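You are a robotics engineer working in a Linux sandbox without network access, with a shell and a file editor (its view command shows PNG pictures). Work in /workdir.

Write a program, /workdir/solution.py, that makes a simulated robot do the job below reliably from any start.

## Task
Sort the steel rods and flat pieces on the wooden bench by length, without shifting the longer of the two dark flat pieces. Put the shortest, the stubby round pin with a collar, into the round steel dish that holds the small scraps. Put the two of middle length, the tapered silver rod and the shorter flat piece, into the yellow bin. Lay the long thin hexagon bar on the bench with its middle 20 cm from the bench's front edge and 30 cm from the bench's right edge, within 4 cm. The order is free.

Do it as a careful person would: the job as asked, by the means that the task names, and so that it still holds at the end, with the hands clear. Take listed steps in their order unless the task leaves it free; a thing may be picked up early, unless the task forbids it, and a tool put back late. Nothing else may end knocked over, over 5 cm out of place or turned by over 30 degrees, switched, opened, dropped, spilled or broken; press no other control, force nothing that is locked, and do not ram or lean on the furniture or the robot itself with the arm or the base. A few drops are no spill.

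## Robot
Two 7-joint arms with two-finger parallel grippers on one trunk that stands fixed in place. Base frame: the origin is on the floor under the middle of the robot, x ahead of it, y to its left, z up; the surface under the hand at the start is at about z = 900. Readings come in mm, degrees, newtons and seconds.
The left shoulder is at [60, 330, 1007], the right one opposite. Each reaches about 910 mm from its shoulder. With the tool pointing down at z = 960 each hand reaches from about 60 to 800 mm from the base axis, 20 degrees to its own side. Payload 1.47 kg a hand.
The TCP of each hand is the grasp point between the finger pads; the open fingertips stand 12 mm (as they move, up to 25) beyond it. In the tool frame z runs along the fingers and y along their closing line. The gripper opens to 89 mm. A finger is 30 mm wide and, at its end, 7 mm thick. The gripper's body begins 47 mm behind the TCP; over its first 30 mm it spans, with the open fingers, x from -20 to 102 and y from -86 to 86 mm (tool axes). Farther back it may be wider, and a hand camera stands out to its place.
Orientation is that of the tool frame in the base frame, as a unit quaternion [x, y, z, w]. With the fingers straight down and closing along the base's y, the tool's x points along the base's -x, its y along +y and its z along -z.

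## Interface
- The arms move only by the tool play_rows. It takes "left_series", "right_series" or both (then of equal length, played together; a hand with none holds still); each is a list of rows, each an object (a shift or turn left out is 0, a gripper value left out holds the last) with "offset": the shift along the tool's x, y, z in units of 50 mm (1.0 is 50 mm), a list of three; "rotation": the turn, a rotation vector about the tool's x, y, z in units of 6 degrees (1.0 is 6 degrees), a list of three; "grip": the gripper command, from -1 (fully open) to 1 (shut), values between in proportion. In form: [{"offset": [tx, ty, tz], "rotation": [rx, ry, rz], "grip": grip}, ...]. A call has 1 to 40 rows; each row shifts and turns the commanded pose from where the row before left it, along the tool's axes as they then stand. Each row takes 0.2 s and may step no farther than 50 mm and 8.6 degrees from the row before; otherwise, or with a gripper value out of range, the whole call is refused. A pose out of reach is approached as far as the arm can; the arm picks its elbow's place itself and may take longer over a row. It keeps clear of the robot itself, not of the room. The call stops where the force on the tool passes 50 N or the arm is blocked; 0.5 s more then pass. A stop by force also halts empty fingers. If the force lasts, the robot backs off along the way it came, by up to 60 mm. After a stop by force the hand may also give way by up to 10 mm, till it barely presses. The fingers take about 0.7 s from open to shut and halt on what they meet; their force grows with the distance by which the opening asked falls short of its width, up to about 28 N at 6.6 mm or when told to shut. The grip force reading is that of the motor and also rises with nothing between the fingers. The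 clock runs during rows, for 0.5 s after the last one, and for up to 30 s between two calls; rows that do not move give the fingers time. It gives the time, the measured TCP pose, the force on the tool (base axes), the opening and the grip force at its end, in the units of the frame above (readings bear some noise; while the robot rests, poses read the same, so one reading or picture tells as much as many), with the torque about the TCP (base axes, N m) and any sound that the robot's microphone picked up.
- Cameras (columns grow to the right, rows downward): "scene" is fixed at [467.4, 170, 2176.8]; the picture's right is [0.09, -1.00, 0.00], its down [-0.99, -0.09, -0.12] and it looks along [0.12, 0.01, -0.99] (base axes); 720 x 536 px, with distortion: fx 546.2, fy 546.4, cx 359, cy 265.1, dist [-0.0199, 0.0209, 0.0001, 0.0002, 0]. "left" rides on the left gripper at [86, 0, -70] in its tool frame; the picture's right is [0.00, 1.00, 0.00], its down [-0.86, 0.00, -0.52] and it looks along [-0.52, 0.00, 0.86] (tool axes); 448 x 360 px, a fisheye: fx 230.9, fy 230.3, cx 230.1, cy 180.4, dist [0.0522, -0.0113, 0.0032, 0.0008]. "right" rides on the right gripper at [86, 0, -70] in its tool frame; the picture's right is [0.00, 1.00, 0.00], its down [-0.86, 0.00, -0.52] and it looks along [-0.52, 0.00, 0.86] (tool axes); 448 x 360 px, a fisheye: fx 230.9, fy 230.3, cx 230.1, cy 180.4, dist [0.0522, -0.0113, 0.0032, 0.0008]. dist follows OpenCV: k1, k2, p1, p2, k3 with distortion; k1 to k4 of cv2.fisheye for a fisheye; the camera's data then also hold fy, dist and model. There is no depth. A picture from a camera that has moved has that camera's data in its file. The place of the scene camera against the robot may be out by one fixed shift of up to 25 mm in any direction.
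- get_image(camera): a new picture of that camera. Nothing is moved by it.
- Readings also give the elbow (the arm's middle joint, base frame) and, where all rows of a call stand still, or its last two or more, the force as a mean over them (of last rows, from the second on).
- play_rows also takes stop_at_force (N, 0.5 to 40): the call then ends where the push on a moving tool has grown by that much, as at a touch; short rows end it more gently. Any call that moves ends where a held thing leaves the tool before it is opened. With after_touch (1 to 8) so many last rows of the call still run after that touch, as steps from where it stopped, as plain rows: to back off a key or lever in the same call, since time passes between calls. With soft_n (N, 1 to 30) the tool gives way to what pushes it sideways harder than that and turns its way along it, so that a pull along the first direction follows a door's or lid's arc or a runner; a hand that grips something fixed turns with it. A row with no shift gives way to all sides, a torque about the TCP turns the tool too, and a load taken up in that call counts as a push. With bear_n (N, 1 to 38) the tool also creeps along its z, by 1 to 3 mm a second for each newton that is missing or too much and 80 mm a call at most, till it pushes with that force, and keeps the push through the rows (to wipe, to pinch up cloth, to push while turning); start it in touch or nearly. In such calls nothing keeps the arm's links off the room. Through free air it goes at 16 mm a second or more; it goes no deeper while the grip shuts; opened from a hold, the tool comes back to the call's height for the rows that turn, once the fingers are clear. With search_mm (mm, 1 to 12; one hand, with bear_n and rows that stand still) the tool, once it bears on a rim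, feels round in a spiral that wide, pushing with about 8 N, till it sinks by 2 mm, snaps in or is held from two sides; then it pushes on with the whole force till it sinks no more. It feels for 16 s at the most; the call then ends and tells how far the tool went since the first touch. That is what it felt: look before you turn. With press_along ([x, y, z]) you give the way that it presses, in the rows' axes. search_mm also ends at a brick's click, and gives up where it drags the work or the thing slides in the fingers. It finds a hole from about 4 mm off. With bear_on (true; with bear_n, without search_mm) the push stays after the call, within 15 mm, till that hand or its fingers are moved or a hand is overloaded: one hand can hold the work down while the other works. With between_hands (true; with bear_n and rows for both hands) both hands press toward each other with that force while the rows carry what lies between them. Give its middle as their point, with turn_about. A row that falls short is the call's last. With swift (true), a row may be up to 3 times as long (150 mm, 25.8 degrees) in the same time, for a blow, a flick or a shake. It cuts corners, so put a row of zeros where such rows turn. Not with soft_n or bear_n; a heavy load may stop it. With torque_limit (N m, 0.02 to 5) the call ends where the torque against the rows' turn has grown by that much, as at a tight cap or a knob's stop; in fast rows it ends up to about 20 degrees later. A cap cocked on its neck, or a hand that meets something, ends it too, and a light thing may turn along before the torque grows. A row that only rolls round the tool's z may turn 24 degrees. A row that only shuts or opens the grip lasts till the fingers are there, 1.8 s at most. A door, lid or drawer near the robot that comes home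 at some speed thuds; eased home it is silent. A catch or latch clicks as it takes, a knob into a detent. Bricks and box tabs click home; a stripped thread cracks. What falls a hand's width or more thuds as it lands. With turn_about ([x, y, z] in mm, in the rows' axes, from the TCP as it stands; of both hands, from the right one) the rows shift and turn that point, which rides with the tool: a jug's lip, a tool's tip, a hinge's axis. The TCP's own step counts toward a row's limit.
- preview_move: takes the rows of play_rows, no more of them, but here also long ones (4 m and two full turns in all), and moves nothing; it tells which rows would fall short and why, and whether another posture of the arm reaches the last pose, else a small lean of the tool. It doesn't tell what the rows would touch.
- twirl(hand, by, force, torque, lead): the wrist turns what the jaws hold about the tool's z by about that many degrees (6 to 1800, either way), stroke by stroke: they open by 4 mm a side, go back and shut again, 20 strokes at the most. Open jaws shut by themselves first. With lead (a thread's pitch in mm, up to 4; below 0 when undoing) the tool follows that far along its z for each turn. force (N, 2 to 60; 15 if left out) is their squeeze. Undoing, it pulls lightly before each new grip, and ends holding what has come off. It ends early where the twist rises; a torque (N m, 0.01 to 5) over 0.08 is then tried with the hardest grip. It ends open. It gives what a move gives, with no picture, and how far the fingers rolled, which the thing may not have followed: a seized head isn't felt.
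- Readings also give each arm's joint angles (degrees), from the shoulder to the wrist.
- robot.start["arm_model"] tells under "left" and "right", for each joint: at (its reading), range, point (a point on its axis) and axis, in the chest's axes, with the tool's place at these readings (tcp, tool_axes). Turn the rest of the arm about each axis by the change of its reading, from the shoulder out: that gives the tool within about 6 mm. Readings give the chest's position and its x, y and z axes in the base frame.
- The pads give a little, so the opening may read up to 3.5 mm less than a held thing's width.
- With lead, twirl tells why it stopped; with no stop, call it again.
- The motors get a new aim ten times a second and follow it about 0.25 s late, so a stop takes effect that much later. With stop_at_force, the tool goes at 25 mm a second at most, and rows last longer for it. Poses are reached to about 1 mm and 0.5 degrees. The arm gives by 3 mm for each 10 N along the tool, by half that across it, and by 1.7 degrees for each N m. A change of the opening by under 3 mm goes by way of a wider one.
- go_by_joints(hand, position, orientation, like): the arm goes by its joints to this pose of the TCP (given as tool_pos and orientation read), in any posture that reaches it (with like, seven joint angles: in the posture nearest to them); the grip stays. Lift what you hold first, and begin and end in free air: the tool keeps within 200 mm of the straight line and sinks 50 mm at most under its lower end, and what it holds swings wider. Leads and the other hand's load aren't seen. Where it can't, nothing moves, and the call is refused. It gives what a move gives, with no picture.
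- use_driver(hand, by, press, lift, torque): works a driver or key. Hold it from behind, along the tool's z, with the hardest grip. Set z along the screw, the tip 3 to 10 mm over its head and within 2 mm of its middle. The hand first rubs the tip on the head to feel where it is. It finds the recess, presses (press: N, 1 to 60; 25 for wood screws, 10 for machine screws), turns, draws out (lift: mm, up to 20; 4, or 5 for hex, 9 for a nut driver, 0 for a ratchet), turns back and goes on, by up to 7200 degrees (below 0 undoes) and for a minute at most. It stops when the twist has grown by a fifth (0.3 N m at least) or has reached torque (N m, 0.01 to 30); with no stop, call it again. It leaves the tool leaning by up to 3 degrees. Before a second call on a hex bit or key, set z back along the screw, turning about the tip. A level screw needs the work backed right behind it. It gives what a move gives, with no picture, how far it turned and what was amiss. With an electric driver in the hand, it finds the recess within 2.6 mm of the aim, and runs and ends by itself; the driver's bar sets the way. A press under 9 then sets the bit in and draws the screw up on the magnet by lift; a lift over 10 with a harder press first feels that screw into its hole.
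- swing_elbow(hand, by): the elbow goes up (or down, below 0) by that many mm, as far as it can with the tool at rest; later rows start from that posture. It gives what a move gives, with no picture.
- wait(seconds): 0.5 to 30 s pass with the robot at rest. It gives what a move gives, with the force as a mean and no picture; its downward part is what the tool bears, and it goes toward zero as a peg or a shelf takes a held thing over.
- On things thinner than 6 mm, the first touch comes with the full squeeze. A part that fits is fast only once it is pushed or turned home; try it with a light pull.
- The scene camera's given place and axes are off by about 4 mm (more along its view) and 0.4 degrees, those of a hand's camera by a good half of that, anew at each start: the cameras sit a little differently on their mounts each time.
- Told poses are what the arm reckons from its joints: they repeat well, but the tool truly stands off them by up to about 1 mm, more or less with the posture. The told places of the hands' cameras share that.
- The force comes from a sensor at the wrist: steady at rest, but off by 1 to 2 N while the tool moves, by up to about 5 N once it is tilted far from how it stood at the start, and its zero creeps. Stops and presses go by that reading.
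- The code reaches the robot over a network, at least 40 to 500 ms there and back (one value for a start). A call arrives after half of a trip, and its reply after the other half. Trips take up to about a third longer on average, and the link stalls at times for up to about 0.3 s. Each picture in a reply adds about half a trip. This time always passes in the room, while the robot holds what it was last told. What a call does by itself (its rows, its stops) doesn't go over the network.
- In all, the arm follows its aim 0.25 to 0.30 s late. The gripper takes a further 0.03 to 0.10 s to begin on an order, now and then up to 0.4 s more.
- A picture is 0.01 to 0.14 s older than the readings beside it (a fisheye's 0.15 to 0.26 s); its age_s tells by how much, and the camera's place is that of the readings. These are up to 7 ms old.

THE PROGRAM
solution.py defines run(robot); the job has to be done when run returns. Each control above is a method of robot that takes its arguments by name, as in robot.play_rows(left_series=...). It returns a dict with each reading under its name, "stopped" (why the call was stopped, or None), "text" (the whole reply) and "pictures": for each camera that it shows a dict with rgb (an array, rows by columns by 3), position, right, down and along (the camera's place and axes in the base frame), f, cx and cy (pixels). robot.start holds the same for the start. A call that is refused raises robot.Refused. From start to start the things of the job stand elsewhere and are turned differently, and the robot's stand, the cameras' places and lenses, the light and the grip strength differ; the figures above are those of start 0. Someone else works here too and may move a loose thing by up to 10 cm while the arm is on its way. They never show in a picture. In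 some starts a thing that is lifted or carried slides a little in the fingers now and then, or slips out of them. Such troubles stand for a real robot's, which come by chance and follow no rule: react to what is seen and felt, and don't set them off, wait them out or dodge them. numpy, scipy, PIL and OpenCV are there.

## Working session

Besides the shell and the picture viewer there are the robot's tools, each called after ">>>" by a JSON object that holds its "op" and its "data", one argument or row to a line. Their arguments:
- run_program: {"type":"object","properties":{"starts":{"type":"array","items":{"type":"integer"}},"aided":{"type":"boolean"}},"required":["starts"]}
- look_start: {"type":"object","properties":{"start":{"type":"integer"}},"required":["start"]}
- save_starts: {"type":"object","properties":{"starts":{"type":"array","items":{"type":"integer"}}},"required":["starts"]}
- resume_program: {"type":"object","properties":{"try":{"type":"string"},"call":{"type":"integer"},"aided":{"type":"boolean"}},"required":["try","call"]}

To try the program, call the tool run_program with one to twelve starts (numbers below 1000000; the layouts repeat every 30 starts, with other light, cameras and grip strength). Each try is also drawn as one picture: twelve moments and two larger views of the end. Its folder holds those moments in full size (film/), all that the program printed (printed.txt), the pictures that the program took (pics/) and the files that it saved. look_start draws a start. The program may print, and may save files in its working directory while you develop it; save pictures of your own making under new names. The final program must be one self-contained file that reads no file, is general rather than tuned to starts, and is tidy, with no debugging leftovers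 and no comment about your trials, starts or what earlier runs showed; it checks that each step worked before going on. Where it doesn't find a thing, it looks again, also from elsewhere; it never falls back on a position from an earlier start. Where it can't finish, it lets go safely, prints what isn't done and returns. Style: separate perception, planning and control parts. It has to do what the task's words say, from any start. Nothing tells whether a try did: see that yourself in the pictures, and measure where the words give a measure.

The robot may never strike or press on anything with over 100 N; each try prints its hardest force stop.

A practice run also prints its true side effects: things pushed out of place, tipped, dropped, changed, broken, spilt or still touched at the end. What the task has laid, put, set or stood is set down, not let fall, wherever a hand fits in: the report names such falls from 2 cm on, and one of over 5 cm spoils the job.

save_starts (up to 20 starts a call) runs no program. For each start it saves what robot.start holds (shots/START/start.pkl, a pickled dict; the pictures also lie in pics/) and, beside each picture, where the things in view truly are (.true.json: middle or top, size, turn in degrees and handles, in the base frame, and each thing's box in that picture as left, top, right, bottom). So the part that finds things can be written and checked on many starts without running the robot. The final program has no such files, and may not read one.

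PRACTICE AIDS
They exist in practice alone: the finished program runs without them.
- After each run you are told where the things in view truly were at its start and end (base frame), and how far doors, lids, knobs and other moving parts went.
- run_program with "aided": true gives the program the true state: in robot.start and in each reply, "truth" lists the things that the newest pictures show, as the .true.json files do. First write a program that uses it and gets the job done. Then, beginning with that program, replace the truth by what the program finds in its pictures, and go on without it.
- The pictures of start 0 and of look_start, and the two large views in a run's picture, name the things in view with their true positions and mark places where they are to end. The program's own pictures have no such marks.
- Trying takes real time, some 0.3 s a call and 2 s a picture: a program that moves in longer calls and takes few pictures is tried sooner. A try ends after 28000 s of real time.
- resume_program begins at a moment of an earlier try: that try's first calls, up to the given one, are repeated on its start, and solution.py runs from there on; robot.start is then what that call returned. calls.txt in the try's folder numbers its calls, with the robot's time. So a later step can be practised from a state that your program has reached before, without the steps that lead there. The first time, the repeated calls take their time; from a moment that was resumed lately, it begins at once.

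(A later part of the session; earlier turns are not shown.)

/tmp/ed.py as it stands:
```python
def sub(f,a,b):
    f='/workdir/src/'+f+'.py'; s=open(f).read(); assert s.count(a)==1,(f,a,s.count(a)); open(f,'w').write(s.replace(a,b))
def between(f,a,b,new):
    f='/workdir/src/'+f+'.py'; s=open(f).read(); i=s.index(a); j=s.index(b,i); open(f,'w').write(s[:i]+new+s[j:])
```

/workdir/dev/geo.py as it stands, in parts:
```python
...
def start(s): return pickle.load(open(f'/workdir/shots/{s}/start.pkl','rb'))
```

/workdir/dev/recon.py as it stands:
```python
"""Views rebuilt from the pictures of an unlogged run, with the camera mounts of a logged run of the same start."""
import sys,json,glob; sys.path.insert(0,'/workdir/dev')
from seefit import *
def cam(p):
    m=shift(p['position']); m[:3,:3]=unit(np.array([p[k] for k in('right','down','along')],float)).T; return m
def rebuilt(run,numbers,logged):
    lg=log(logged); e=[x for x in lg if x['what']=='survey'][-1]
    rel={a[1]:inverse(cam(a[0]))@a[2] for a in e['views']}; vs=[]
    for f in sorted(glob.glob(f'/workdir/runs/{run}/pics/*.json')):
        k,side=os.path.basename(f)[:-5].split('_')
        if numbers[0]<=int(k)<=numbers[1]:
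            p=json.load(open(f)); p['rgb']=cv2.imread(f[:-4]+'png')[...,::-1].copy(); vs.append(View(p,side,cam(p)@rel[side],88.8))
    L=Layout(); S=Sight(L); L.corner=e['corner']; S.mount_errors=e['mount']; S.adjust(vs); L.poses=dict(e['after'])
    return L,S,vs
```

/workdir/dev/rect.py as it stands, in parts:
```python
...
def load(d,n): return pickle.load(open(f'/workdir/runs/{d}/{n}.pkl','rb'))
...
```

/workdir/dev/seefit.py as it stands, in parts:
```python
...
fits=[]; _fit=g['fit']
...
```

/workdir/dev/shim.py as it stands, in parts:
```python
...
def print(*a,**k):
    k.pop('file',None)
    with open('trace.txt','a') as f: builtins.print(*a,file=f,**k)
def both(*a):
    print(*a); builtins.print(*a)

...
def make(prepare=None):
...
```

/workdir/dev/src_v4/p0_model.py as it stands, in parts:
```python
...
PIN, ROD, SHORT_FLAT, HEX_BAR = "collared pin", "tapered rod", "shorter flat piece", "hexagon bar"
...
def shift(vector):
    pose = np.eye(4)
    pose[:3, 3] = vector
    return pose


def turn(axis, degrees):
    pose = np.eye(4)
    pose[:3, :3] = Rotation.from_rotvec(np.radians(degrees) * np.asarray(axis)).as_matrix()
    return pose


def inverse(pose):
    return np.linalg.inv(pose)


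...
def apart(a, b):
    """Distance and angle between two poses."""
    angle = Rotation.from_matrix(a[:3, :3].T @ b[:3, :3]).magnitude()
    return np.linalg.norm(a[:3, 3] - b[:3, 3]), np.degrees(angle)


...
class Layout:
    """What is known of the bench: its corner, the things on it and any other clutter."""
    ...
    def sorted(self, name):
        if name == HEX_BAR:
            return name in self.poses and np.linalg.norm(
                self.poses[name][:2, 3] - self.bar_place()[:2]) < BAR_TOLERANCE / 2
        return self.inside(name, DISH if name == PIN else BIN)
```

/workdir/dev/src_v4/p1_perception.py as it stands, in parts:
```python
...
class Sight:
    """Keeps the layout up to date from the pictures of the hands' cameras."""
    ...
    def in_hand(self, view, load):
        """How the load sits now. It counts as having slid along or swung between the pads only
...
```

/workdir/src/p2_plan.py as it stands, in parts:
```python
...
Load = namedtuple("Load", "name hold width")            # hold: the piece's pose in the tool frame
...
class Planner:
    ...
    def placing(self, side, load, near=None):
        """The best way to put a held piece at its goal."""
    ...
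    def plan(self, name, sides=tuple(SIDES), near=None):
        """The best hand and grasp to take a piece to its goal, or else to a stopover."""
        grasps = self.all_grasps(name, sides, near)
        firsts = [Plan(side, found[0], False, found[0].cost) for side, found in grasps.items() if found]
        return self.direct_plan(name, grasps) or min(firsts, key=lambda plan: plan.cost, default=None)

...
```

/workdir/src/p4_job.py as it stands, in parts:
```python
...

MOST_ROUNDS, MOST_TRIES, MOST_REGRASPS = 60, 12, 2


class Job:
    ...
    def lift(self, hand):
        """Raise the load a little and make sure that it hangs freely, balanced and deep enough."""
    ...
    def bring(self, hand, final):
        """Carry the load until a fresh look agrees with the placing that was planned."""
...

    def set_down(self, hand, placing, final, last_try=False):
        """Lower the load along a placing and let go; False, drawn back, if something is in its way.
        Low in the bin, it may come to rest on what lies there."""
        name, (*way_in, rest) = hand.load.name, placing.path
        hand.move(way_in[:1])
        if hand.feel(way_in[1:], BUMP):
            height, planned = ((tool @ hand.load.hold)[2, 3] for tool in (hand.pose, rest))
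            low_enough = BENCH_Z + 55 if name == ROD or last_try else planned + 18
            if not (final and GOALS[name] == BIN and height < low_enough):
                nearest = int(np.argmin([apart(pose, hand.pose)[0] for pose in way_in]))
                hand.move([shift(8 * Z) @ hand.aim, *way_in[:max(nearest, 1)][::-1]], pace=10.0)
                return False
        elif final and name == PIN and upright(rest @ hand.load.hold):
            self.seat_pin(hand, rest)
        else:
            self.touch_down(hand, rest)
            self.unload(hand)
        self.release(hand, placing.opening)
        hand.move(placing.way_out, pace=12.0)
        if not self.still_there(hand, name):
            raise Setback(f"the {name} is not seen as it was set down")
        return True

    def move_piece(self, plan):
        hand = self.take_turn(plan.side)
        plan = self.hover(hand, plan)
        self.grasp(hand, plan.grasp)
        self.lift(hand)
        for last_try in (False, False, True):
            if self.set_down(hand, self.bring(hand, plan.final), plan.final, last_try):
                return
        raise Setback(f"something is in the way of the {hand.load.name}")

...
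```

>>> {"op": "resume_program", "data": {
  "try": "035_start88",
  "call": 156,
  "aided": true
}}

```text
start 88: the program ran to its end; ended at 365 s after 2 calls; force stops 0; side effects: tray drift is still touched; sawn flat bar was let fall 4 cm into its place; picture: runs/038_start88/film.png
truly, at the start (base frame, mm): locating pin middle [490.0, 220.0, 955.0], turned 101.0 degrees; scrap dish middle [802.0, 192.0, 921.0], turned -98.0 degrees; drift pin middle [400.0, 70.0, 914.0], turned -90.0 degrees; offcut bin middle [554.0, 393.0, 962.0], turned 177.0 degrees; sawn flat bar middle [503.0, 9.0, 912.0], turned -90.0 degrees; hexagon bar middle [467.0, -233.0, 910.0], turned -153.0 degrees; fitting bench top top [575.0, -20.0, 900.0], turned -90.0 degrees; flat bar middle [470.0, 40.0, 904.0], turned 180.0 degrees; lid middle [750.0, -60.0, 1019.0], turned 180.0 degrees
truly, at the end (base frame, mm): locating pin middle [801.0, 191.0, 969.0], turned 118.0 degrees; scrap dish middle [802.0, 192.0, 921.0], turned -98.0 degrees; drift pin middle [593.0, 343.0, 951.0], turned 86.0 degrees; offcut bin middle [591.0, 345.0, 962.0], turned 177.0 degrees; sawn flat bar middle [592.0, 344.0, 909.0], turned 87.0 degrees; hexagon bar middle [467.0, -233.0, 910.0], turned -153.0 degrees; fitting bench top top [575.0, -20.0, 900.0], turned -90.0 degrees; flat bar middle [470.0, 40.0, 904.0], turned 180.0 degrees; safety goggles middle [760.0, 400.0, 937.0], turned -90.0 degrees; steel offcut middle [783.0, 219.0, 918.0], turned -98.0 degrees; steel offcut middle [775.0, 171.0, 918.0], turned -27.0 degrees; steel offcut middle [821.0, 164.0, 918.0], turned 112.0 degrees; tin of primer middle [750.0, -60.0, 958.0], turned 180.0 degrees; lid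 middle [750.0, -60.0, 1019.0], turned 180.0 degrees
t: 363.6
left_tool_pos: [589.8, 301.6, 966.3]
left_orientation: [0.729, 0.682, -0.044, 0.042]
left_ft_force: [0.2, -0.4, -5.1]
left_torque: [0.04, 0.02, -0.02]
left_width: 31.7
left_grip_force: 27.9
left_joint angles: [2.9, 11.8, -2.8, 102.5, 8.3, 66.2, 82.9]
left_elbow: [171.0, 327.1, 1283.0]
left joints allow a turn about the tool's z of: [260.0, -90.0]
stopped None
drift pin [593.0, 343.0, 951.0] 86.0 0
offcut bin [591.0, 345.0, 962.0] 177.0 0
sawn flat bar [592.0, 344.0, 909.0] 87.0 0
safety goggles [760.0, 400.0, 937.0] -90.0 1
```

```bash
cd /workdir; cp /tmp/solution_v5.py solution.py; ls runs | tail -3
```

```text
036_start88
037_start88
038_start88
```

```bash
cd /workdir; export OMP_NUM_THREADS=1; ls runs/036_start88/pics | tail -5; cat > /tmp/t7.py <<'E'
import sys,json,glob; sys.path.insert(0,'/workdir/dev')
from recon import *
def pic(run,f):
    p=json.load(open(f)); p['rgb']=cv2.imread(f[:-4]+'png')[...,::-1].copy(); return p
f=sorted(glob.glob('/workdir/runs/036_start88/pics/*_left.json'))[-1]; p=json.load(open(f))
tool=shift([593.5,347.1,967.9]); tool[:3,:3]=Rotation.from_quat([0.718,0.677,0.115,-0.11]).as_matrix()
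rel=inverse(cam(p))@tool; print(inverse(rel))
L=Layout(); S=Sight(L)
def view(n,w):
    p=pic(0,f'/workdir/runs/035_start88/pics/{n:03d}_left.json'); return S.view(p,'left',cam(p)@rel,w)
for n in (8,11,34,38,54,58,61,65,67,70):
    try: view(n,88.8)
    except FileNotFoundError: pass
print(np.median(S.mount_errors['left'],axis=0))
flat=shift((503,9,912))@turn(Z,-90)
v=view(132,56); load=Load(SHORT_FLAT,inverse(v.tool)@flat,30.); print(load.hold)
for n in (135,144,150,156):
    v=view(n,30.1); fits.clear(); new=S.in_hand(v,load)
    print(n,'tool tilt',np.degrees(np.arccos(-v.tool[2,2])).round(1),'moved',apart(new.hold,load.hold),new.hold[:3,3])
    for o,m in sorted(fits,key=lambda f:-f[1].support)[:3]+fits[-1:]: print('    ',np.round(apart(m.pose,v.tool@load.hold),1),(inverse(v.tool)@m.pose)[:3,3],round(m.support,2),round(m.length))
E
python /tmp/t7.py
```

```text
149_left.json
149_left.png
150_scene.json
150_scene.png
[[  0.   -0.9  -0.5  84.6]
 [  1.    0.   -0.    2. ]
 [  0.   -0.5   0.9 -70. ]
 [  0.    0.    0.    1. ]]
[ 0.2  0.9 -3.8]
[[  1.   -0.    0.  -15.1]
 [ -0.   -1.    0.    5.1]
 [  0.   -0.   -1.   13.6]
 [  0.    0.    0.    1. ]]
135 tool tilt nan moved (np.float64(0.0), np.float64(4.343250452643113e-15)) [-15.1   5.1  13.6]
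     [4.8 1.9] [-13.8   0.6  13.2] 0.84 638
     [4.7 1.9] [-13.8   0.6  13.2] 0.84 638
     [9.  0.7] [-7.5  0.6 15.3] 0.78 564
     [4.7 1.9] [-13.8   0.6  13.2] 0.84 638
144 tool tilt 24.9 moved (np.float64(0.0), np.float64(4.343250452643113e-15)) [-15.1   5.1  13.6]
     [4.  6.7] [-15.2   1.8  11.5] 0.64 632
     [8.1 0.3] [-15.4   2.9   5.9] 0.59 647
     [25.4  0.3] [8.9 2.8 5.6] 0.55 559
     [4.3 1.4] [-15.    2.   10.7] 0.55 627
150 tool tilt 25.0 moved (np.float64(0.0), np.float64(4.343250452643113e-15)) [-15.1   5.1  13.6]
     [3.8 6.5] [-15.2   1.7  11.9] 0.61 633
     [8.2 0.3] [-15.5   2.8   5.7] 0.61 633
     [25.3  0.4] [8.9 2.7 6. ] 0.58 553
     [4.7 1.9] [-15.1   2.3   9.8] 0.53 633
156 tool tilt 24.0 moved (np.float64(0.0), np.float64(4.343250452643113e-15)) [-15.1   5.1  13.6]
     [3.9 6.6] [-15.3   1.8  11.6] 0.64 626
     [7.7 0.2] [-15.4   2.8   6.3] 0.59 648
     [25.8  0.8] [9.4 2.7 5.6] 0.58 556
     [5.1 1.7] [-15.2   2.4   9.3] 0.56 634/tmp/t7.py:19: RuntimeWarning: invalid value encountered in arccos
  print(n,'tool tilt',np.degrees(np.arccos(-v.tool[2,2])).round(1),'moved',apart(new.hold,load.hold),new.hold[:3,3])
```

```bash
cd /workdir; cp -r src dev/src_v5; PYTHONPATH=/tmp python - <<'E'
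from ed import *
sub('p4_job','''    def set_down(self, hand, placing, final, last_try=False):
        """Lower the load along a placing and let go; False, drawn back, if something is in its way.
        Low in the bin, it may come to rest on what lies there."""
        name, (*way_in, rest) = hand.load.name, placing.path
''','''    def set_down(self, hand, placing, final, spare=0.0, last_try=False):
        """Lower the load along a placing, with some spare height, and let go; False, drawn back, if
        something is in its way. Low in the bin, it may come to rest on what lies there."""
        name, (hover, *stages, rest) = hand.load.name, placing.path
        way_in = [hover, *(shift(spare * Z) @ stage for stage in stages)]
''')
sub('p4_job','''        for last_try in (False, False, True):
            if self.set_down(hand, self.bring(hand, plan.final), plan.final, last_try):
''','''        for spare, last_try in ((0.0, False), (SAG, False), (0.0, True)):
            if self.set_down(hand, self.bring(hand, plan.final), plan.final, spare, last_try):
''')
sub('p4_job','''MOST_ROUNDS, MOST_TRIES, MOST_REGRASPS = 60, 12, 2
''','''MOST_ROUNDS, MOST_TRIES, MOST_REGRASPS = 60, 12, 2
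SAG = 14.0      # how far the end of a load may hang lower than it is seen to
''')
E
cat dev/drops.py | head -40; cat > dev/sagtest.py <<'E'
"""Practice harness: only the flat piece is moved, and the program is given a wrong idea of how it sits."""
import sys; sys.path.insert(0,'/workdir/dev')
from shim import make,both
import numpy as np
def prepare(g):
    J=g['Job']; lift=J.lift; shift,turn,Y=g['shift'],g['turn'],g['Y']
    for n in ('PIN','ROD','HEX_BAR'): del g['GOALS'][g[n]]
    def lifted(s,hand):
        lift(s,hand)
        k=int(abs(s.robot.start['left_tool_pos'][0])*10)%3
        swing=(-7,-10,7)[k]; pads=shift((0,0,hand.load.hold[2,3]))
        hand.load=hand.load._replace(hold=pads@turn(Y,swing)@np.linalg.inv(pads)@hand.load.hold); both('WRONG BY',swing)
        s.sight.in_hand=lambda view,load: load
    J.lift=lifted
    sd=J.set_down
    def set_down(s,hand,placing,final,*a):
        both('SET DOWN',final,a); r=sd(s,hand,placing,final,*a); both('  ->',r)
        if r: raise s.robot.Refused('test over')
        return r
    J.set_down=set_down
run=make(prepare)
E
cat > solution.py <<'E'
import sys
sys.path.insert(0,'/workdir/dev')
from sagtest import run
E
python - <<'E'
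import pickle
for s in range(30):
    try: d=pickle.load(open(f'/workdir/shots/{s}/start.pkl','rb')); print(s,int(abs(d['left_tool_pos'][0])*10)%3,end='; ')
    except Exception as e: pass
E
```

```text
"""Practice harness: opens the fingers during a carry, to put the recovery into awkward states."""
import numpy as np
from shim import make, both

def dropper(g, rule):
    """rule(job, hand, waypoints, options) -> index of the waypoint at which to open, or None."""
    H, J = g['Hand'], g['Job']; play = H.play; init = J.__init__; state = {}
    def job_init(s, robot):
        init(s, robot); state['job'] = s
        state['rng'] = np.random.default_rng(int(abs(robot.start['left_tool_pos'][0] * 1000 + float(robot.start['pictures']['left']['rgb'].sum()))) if robot.start.get('pictures', {}).get('left') else 0)
    J.__init__ = job_init
    def dropping(s, waypoints, **options):
        k = rule(state, s, waypoints, options) if s.load is not None else None
        if k is None: return play(s, waypoints, **options)
        waypoints = waypoints[:k + 3]; rows = []
        for i, (a, b) in enumerate(zip([s.aim, *waypoints], waypoints)):
            step = g['inverse'](a) @ b; tw = g['Rotation'].from_matrix(step[:3, :3]).as_rotvec(degrees=True)
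            rows.append({'offset': (step[:3, 3] / 50).tolist(), 'rotation': (tw / 6).tolist()})
            if i == k: rows[-1]['grip'] = 1 - 2 * (s.width + 10) / 88.8
        both('HARNESS DROP', s.load.name, (waypoints[min(k, len(waypoints) - 1)] @ s.load.hold)[:3, 3].round())
        key = s.side + '_series'
        s.robot.play_rows(**{key: rows + [{}] * 3})
        return s.arrived(s.robot.play_rows(**{key: [{'grip': 1}]}), waypoints[-1])
    H.play = dropping

def near_bin(g, repick):
    def rule(state, hand, waypoints, options):
        job, n = state['job'], hand.load.name
        if n in state.setdefault('done', set()) or g['GOALS'][n] != g['BIN']: return None
        limit = state.setdefault(n, state['rng'].uniform(8, 170)); b = job.layout.poses[g['BIN']][:2, 3]
        for k, w in enumerate(waypoints):
            if np.linalg.norm(g['centre_of'](n, w @ hand.load.hold)[:2] - b) < limit + 42 * (n == g['ROD']) * (limit < 50):
                state['done'].add(n)
                if not repick: job.tries[n] = 99
                return k
    return rule

def collect():
    def prepare(g):
        dropper(g, near_bin(g, False)); J = g['Job']; init = J.__init__
0 1; 1 2; 2 2; 3 1; 4 0; 5 2; 6 2; 7 1; 8 0; 9 1; 10 0; 11 1; 12 1; 13 2; 14 0; 15 1; 16 2; 17 1; 18 0; 19 1; 20 2; 21 0; 22 2; 23 0; 24 1; 25 2; 26 0; 27 2; 28 1; 29 2; 
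```

>>> {"op": "run_program", "data": {
  "starts": [4,8,3,7,2,5],
  "aided": true
}}

```text
start 4: the program ran to its end; ended at 123 s after 65 calls; force stops 0; side effects: none; picture: runs/039_start4/film.png
truly, at the start (base frame, mm): locating pin middle [565.0, 284.0, 955.0], turned 94.0 degrees; scrap dish middle [830.0, 121.0, 921.0], turned 87.0 degrees; drift pin middle [419.0, 183.0, 914.0], turned -115.0 degrees; offcut bin middle [561.0, 430.0, 962.0], turned 73.0 degrees; sawn flat bar middle [603.0, 9.0, 912.0], turned -90.0 degrees; hexagon bar middle [570.0, -140.0, 910.0], turned -180.0 degrees; fitting bench top top [675.0, -20.0, 900.0], turned -90.0 degrees; flat bar middle [570.0, 40.0, 904.0], turned -180.0 degrees
truly, at the end (base frame, mm): locating pin middle [565.0, 284.0, 955.0], turned 94.0 degrees; scrap dish middle [830.0, 121.0, 921.0], turned 87.0 degrees; drift pin middle [419.0, 183.0, 914.0], turned -115.0 degrees; offcut bin middle [558.0, 431.0, 962.0], turned 73.0 degrees; sawn flat bar middle [558.0, 432.0, 909.0], turned -17.0 degrees; hexagon bar middle [570.0, -140.0, 910.0], turned -180.0 degrees; fitting bench top top [675.0, -20.0, 900.0], turned -90.0 degrees; flat bar middle [570.0, 40.0, 904.0], turned -180.0 degrees; vice jaw middle [355.0, 720.0, 970.0], slid to -0.0 (shut 0.0, open 80.0); vice screw bar middle [280.0, 720.0, 946.0], turned to -0.0 degrees (shut 0.0, open 200.0)
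truly, parts that move: vice jaw slides from 0 (shut) to 80 (open) mm: -0 at the start, -0 to -0 on the way, -0 at the end; vice screw bar turns from 0 (shut) to 200 (open) degrees: -0 at the start, -0 to -0 on the way, -0 at the end
PLAN shorter flat piece left final 4.09 tilt 0
WRONG BY -7
SET DOWN True (0.0, False)
  -> True
Giving up: test over.
Done: the shorter flat piece is at its goal.

start 8: the program ran to its end; ended at 264 s after 125 calls; force stops 0; side effects: none; picture: runs/039_start8/film.png
truly, at the start (base frame, mm): locating pin middle [542.0, 262.0, 955.0], turned -180.0 degrees; scrap dish middle [729.0, 136.0, 921.0], turned 155.0 degrees; drift pin middle [299.0, 163.0, 914.0], turned -37.0 degrees; offcut bin middle [392.0, 482.0, 962.0], turned -3.0 degrees; sawn flat bar middle [453.0, -41.0, 912.0], turned -90.0 degrees; hexagon bar middle [420.0, -190.0, 910.0], turned -180.0 degrees; fitting bench top top [525.0, -70.0, 900.0], turned -90.0 degrees; flat bar middle [420.0, -10.0, 904.0], turned -180.0 degrees; water jug middle [700.0, -310.0, 972.0], turned -150.0 degrees; lid middle [700.0, -110.0, 1019.0], turned -180.0 degrees; tin of primer middle [700.0, -110.0, 958.0], turned -180.0 degrees
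truly, at the end (base frame, mm): locating pin middle [542.0, 262.0, 955.0], turned -180.0 degrees; scrap dish middle [729.0, 136.0, 921.0], turned 155.0 degrees; drift pin middle [299.0, 163.0, 914.0], turned -37.0 degrees; offcut bin middle [395.0, 479.0, 962.0], turned -3.0 degrees; sawn flat bar middle [396.0, 478.0, 909.0], turned 87.0 degrees; hexagon bar middle [420.0, -190.0, 910.0], turned -180.0 degrees; fitting bench top top [525.0, -70.0, 900.0], turned -90.0 degrees; flat bar middle [420.0, -10.0, 904.0], turned -180.0 degrees; vice jaw middle [205.0, 670.0, 970.0], slid to -0.0 (shut 0.0, open 80.0); vice screw bar middle [130.0, 670.0, 946.0], turned to -0.0 degrees (shut 0.0, open 200.0)
truly, parts that move: vice jaw slides from 0 (shut) to 80 (open) mm: -0 at the start, -0 to -0 on the way, -0 at the end; vice screw bar turns from 0 (shut) to 200 (open) degrees: -0 at the start, -0 to -0 on the way, -0 at the end
PLAN shorter flat piece left final 4.03 tilt 0
WRONG BY -7
Looking again: the shorter flat piece has slipped from the fingers.
PLAN shorter flat piece left final 4.02 tilt 0
WRONG BY -7
SET DOWN True (0.0, False)
  -> False
SET DOWN True (14.0, False)
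  -> False
SET DOWN True (0.0, True)
  -> True
Giving up: test over.
Done: the shorter flat piece is at its goal.

start 3: the program ran to its end; ended at 1685 s after 717 calls; force stops 0; side effects: none; picture: runs/039_start3/film.png
truly, at the start (base frame, mm): locating pin middle [549.0, 25.0, 955.0], turned -20.0 degrees; scrap dish middle [684.0, 210.0, 921.0], turned 81.0 degrees; drift pin middle [246.0, 254.0, 914.0], turned -71.0 degrees; offcut bin middle [343.0, 510.0, 962.0], turned 83.0 degrees; sawn flat bar middle [403.0, 59.0, 912.0], turned -90.0 degrees; hexagon bar middle [370.0, -90.0, 910.0], turned 180.0 degrees; fitting bench top top [475.0, 30.0, 900.0], turned -90.0 degrees; flat bar middle [370.0, 90.0, 904.0], turned 180.0 degrees; lid middle [650.0, -10.0, 1019.0], turned 180.0 degrees; tin of primer middle [650.0, -10.0, 958.0], turned 180.0 degrees
truly, at the end (base frame, mm): locating pin middle [549.0, 25.0, 955.0], turned -20.0 degrees; scrap dish middle [684.0, 210.0, 921.0], turned 81.0 degrees; drift pin middle [246.0, 254.0, 914.0], turned -71.0 degrees; offcut bin middle [346.0, 510.0, 962.0], turned 83.0 degrees; sawn flat bar middle [347.0, 510.0, 909.0], turned -8.0 degrees; hexagon bar middle [370.0, -90.0, 910.0], turned 180.0 degrees; fitting bench top top [475.0, 30.0, 900.0], turned -90.0 degrees; flat bar middle [370.0, 90.0, 904.0], turned 180.0 degrees; vice jaw middle [155.0, 770.0, 970.0], slid to -0.0 (shut 0.0, open 80.0)
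truly, parts that move: vice jaw slides from 0 (shut) to 80 (open) mm: -0 at the start, -0 to -0 on the way, -0 at the end; vice screw bar turns from 0 (shut) to 200 (open) degrees: -0 at the start, -0 to -0 on the way, -0 at the end
PLAN shorter flat piece left final 4.13 tilt 0
WRONG BY -10
SET DOWN True (0.0, False)
  -> False
SET DOWN True (14.0, False)
  -> False
SET DOWN True (0.0, True)
  -> False
Looking again: something is in the way of the shorter flat piece.
SET DOWN False ()
  -> False
PLAN shorter flat piece left final 4.02 tilt 0
WRONG BY -10
SET DOWN True (0.0, False)
  -> False
SET DOWN True (14.0, False)
  -> False
SET DOWN True (0.0, True)
Looking again: the shorter flat piece has slipped from the fingers.
PLAN shorter flat piece left final 7.93 tilt 0
Looking again: the shorter flat piece was not met as planned.
PLAN shorter flat piece left final 8.14 tilt 7
Looking again: the shorter flat piece was not met as planned.
PLAN shorter flat piece left final 8.8 tilt 14
Looking again: the shorter flat piece was not met as planned.
PLAN shorter flat piece left final 9.04 tilt 14
Looking again: no grasp of the shorter flat piece was found.
PLAN shorter flat piece left final 9.07 tilt 14
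Looking again: no grasp of the shorter flat piece was found.
PLAN shorter flat piece left final 9.15 tilt 14
Looking again: no grasp of the shorter flat piece was found.
PLAN shorter flat piece left final 9.07 tilt 14
Looking again: no grasp of the shorter flat piece was found.
PLAN shorter flat piece left final 9.06 tilt 14
Looking again: no grasp of the shorter flat piece was found.
PLAN shorter flat piece left final 9.14 tilt 14
Looking again: no grasp of the shorter flat piece was found.
PLAN shorter flat piece left final 9.09 tilt 14
Looking again: no grasp of the shorter flat piece was found.
Not done properly: the shorter flat piece fell to its goal and could not be taken up again.

start 7: the program ran to its end; ended at 140 s after 71 calls; force stops 0; side effects: none; picture: runs/039_start7/film.png
truly, at the start (base frame, mm): locating pin middle [686.0, 397.0, 955.0], turned -174.0 degrees; scrap dish middle [845.0, 222.0, 921.0], turned 85.0 degrees; drift pin middle [346.0, 310.0, 914.0], turned 114.0 degrees; offcut bin middle [552.0, 433.0, 962.0], turned 173.0 degrees; sawn flat bar middle [553.0, 59.0, 912.0], turned -90.0 degrees; hexagon bar middle [520.0, -90.0, 910.0], turned 180.0 degrees; fitting bench top top [625.0, 30.0, 900.0], turned -90.0 degrees; flat bar middle [520.0, 90.0, 904.0], turned 180.0 degrees; vice jaw middle [305.0, 770.0, 970.0], slid to -0.0 (shut 0.0, open 80.0); vice screw bar middle [230.0, 770.0, 946.0], turned to -0.0 degrees (shut 0.0, open 200.0)
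truly, at the end (base frame, mm): locating pin middle [686.0, 397.0, 955.0], turned -174.0 degrees; scrap dish middle [845.0, 222.0, 921.0], turned 85.0 degrees; drift pin middle [346.0, 310.0, 914.0], turned 114.0 degrees; offcut bin middle [552.0, 433.0, 962.0], turned 173.0 degrees; sawn flat bar middle [550.0, 433.0, 909.0], turned 83.0 degrees; hexagon bar middle [520.0, -90.0, 910.0], turned 180.0 degrees; fitting bench top top [625.0, 30.0, 900.0], turned -90.0 degrees; flat bar middle [520.0, 90.0, 904.0], turned 180.0 degrees; vice jaw middle [305.0, 770.0, 970.0], slid to -0.0 (shut 0.0, open 80.0); vice screw bar middle [230.0, 770.0, 946.0], turned to -0.0 degrees (shut 0.0, open 200.0)
truly, parts that move: vice jaw slides from 0 (shut) to 80 (open) mm: -0 at the start, -0 to -0 on the way, -0 at the end; vice screw bar turns from 0 (shut) to 200 (open) degrees: -0 at the start, -0 to -0 on the way, -0 at the end
PLAN shorter flat piece left final 4.2 tilt 0
WRONG BY -10
SET DOWN True (0.0, False)
  -> True
Giving up: test over.
Done: the shorter flat piece is at its goal.

start 2: the program ran to its end; ended at 151 s after 67 calls; force stops 0; side effects: none; picture: runs/039_start2/film.png
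truly, at the start (base frame, mm): locating pin middle [727.0, 138.0, 955.0], turned 7.0 degrees; scrap dish middle [910.0, 146.0, 921.0], turned 163.0 degrees; drift pin middle [550.0, 70.0, 914.0], turned -90.0 degrees; offcut bin middle [569.0, 362.0, 962.0], turned 2.0 degrees; sawn flat bar middle [653.0, 9.0, 912.0], turned -90.0 degrees; hexagon bar middle [620.0, -140.0, 910.0], turned 180.0 degrees; fitting bench top top [725.0, -20.0, 900.0], turned -90.0 degrees; flat bar middle [620.0, 40.0, 904.0], turned 180.0 degrees
truly, at the end (base frame, mm): locating pin middle [727.0, 138.0, 955.0], turned 7.0 degrees; scrap dish middle [910.0, 146.0, 921.0], turned 163.0 degrees; drift pin middle [550.0, 70.0, 914.0], turned -90.0 degrees; offcut bin middle [569.0, 365.0, 962.0], turned 2.0 degrees; sawn flat bar middle [570.0, 364.0, 909.0], turned -88.0 degrees; hexagon bar middle [620.0, -140.0, 910.0], turned 180.0 degrees; fitting bench top top [725.0, -20.0, 900.0], turned -90.0 degrees; flat bar middle [620.0, 40.0, 904.0], turned 180.0 degrees; vice screw bar middle [330.0, 720.0, 946.0], turned to -0.0 degrees (shut 0.0, open 200.0); vice jaw middle [405.0, 720.0, 970.0], slid to -0.0 (shut 0.0, open 80.0)
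truly, parts that move: vice screw bar turns from 0 (shut) to 200 (open) degrees: -0 at the start, -0 to -0 on the way, -0 at the end; vice jaw slides from 0 (shut) to 80 (open) mm: -0 at the start, -0 to -0 on the way, -0 at the end
PLAN shorter flat piece left final 4.61 tilt 7
WRONG BY 7
SET DOWN True (0.0, False)
  -> True
Giving up: test over.
Done: the shorter flat piece is at its goal.

start 5: the program ran to its end; ended at 120 s after 64 calls; force stops 0; side effects: none; picture: runs/039_start5/film.png
truly, at the start (base frame, mm): locating pin middle [574.0, 293.0, 955.0], turned 157.0 degrees; scrap dish middle [784.0, 180.0, 921.0], turned -112.0 degrees; drift pin middle [298.0, 237.0, 914.0], turned -58.0 degrees; offcut bin middle [448.0, 494.0, 962.0], turned -77.0 degrees; sawn flat bar middle [503.0, 59.0, 912.0], turned -90.0 degrees; hexagon bar middle [470.0, -90.0, 910.0], turned -180.0 degrees; fitting bench top top [575.0, 30.0, 900.0], turned -90.0 degrees; flat bar middle [470.0, 90.0, 904.0], turned -180.0 degrees
truly, at the end (base frame, mm): locating pin middle [574.0, 293.0, 955.0], turned 157.0 degrees; scrap dish middle [784.0, 180.0, 921.0], turned -112.0 degrees; drift pin middle [298.0, 237.0, 914.0], turned -58.0 degrees; offcut bin middle [446.0, 496.0, 962.0], turned -77.0 degrees; sawn flat bar middle [445.0, 497.0, 909.0], turned 13.0 degrees; hexagon bar middle [470.0, -90.0, 910.0], turned -180.0 degrees; fitting bench top top [575.0, 30.0, 900.0], turned -90.0 degrees; flat bar middle [470.0, 90.0, 904.0], turned -180.0 degrees; vice jaw middle [255.0, 770.0, 970.0], slid to -0.0 (shut 0.0, open 80.0); vice screw bar middle [180.0, 770.0, 946.0], turned to -0.0 degrees (shut 0.0, open 200.0)
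truly, parts that move: vice jaw slides from 0 (shut) to 80 (open) mm: -0 at the start, -0 to -0 on the way, -0 at the end; vice screw bar turns from 0 (shut) to 200 (open) degrees: -0 at the start, -0 to -0 on the way, -0 at the end
PLAN shorter flat piece left final 4.95 tilt 14
WRONG BY 7
SET DOWN True (0.0, False)
  -> True
Giving up: test over.
Done: the shorter flat piece is at its goal.
```

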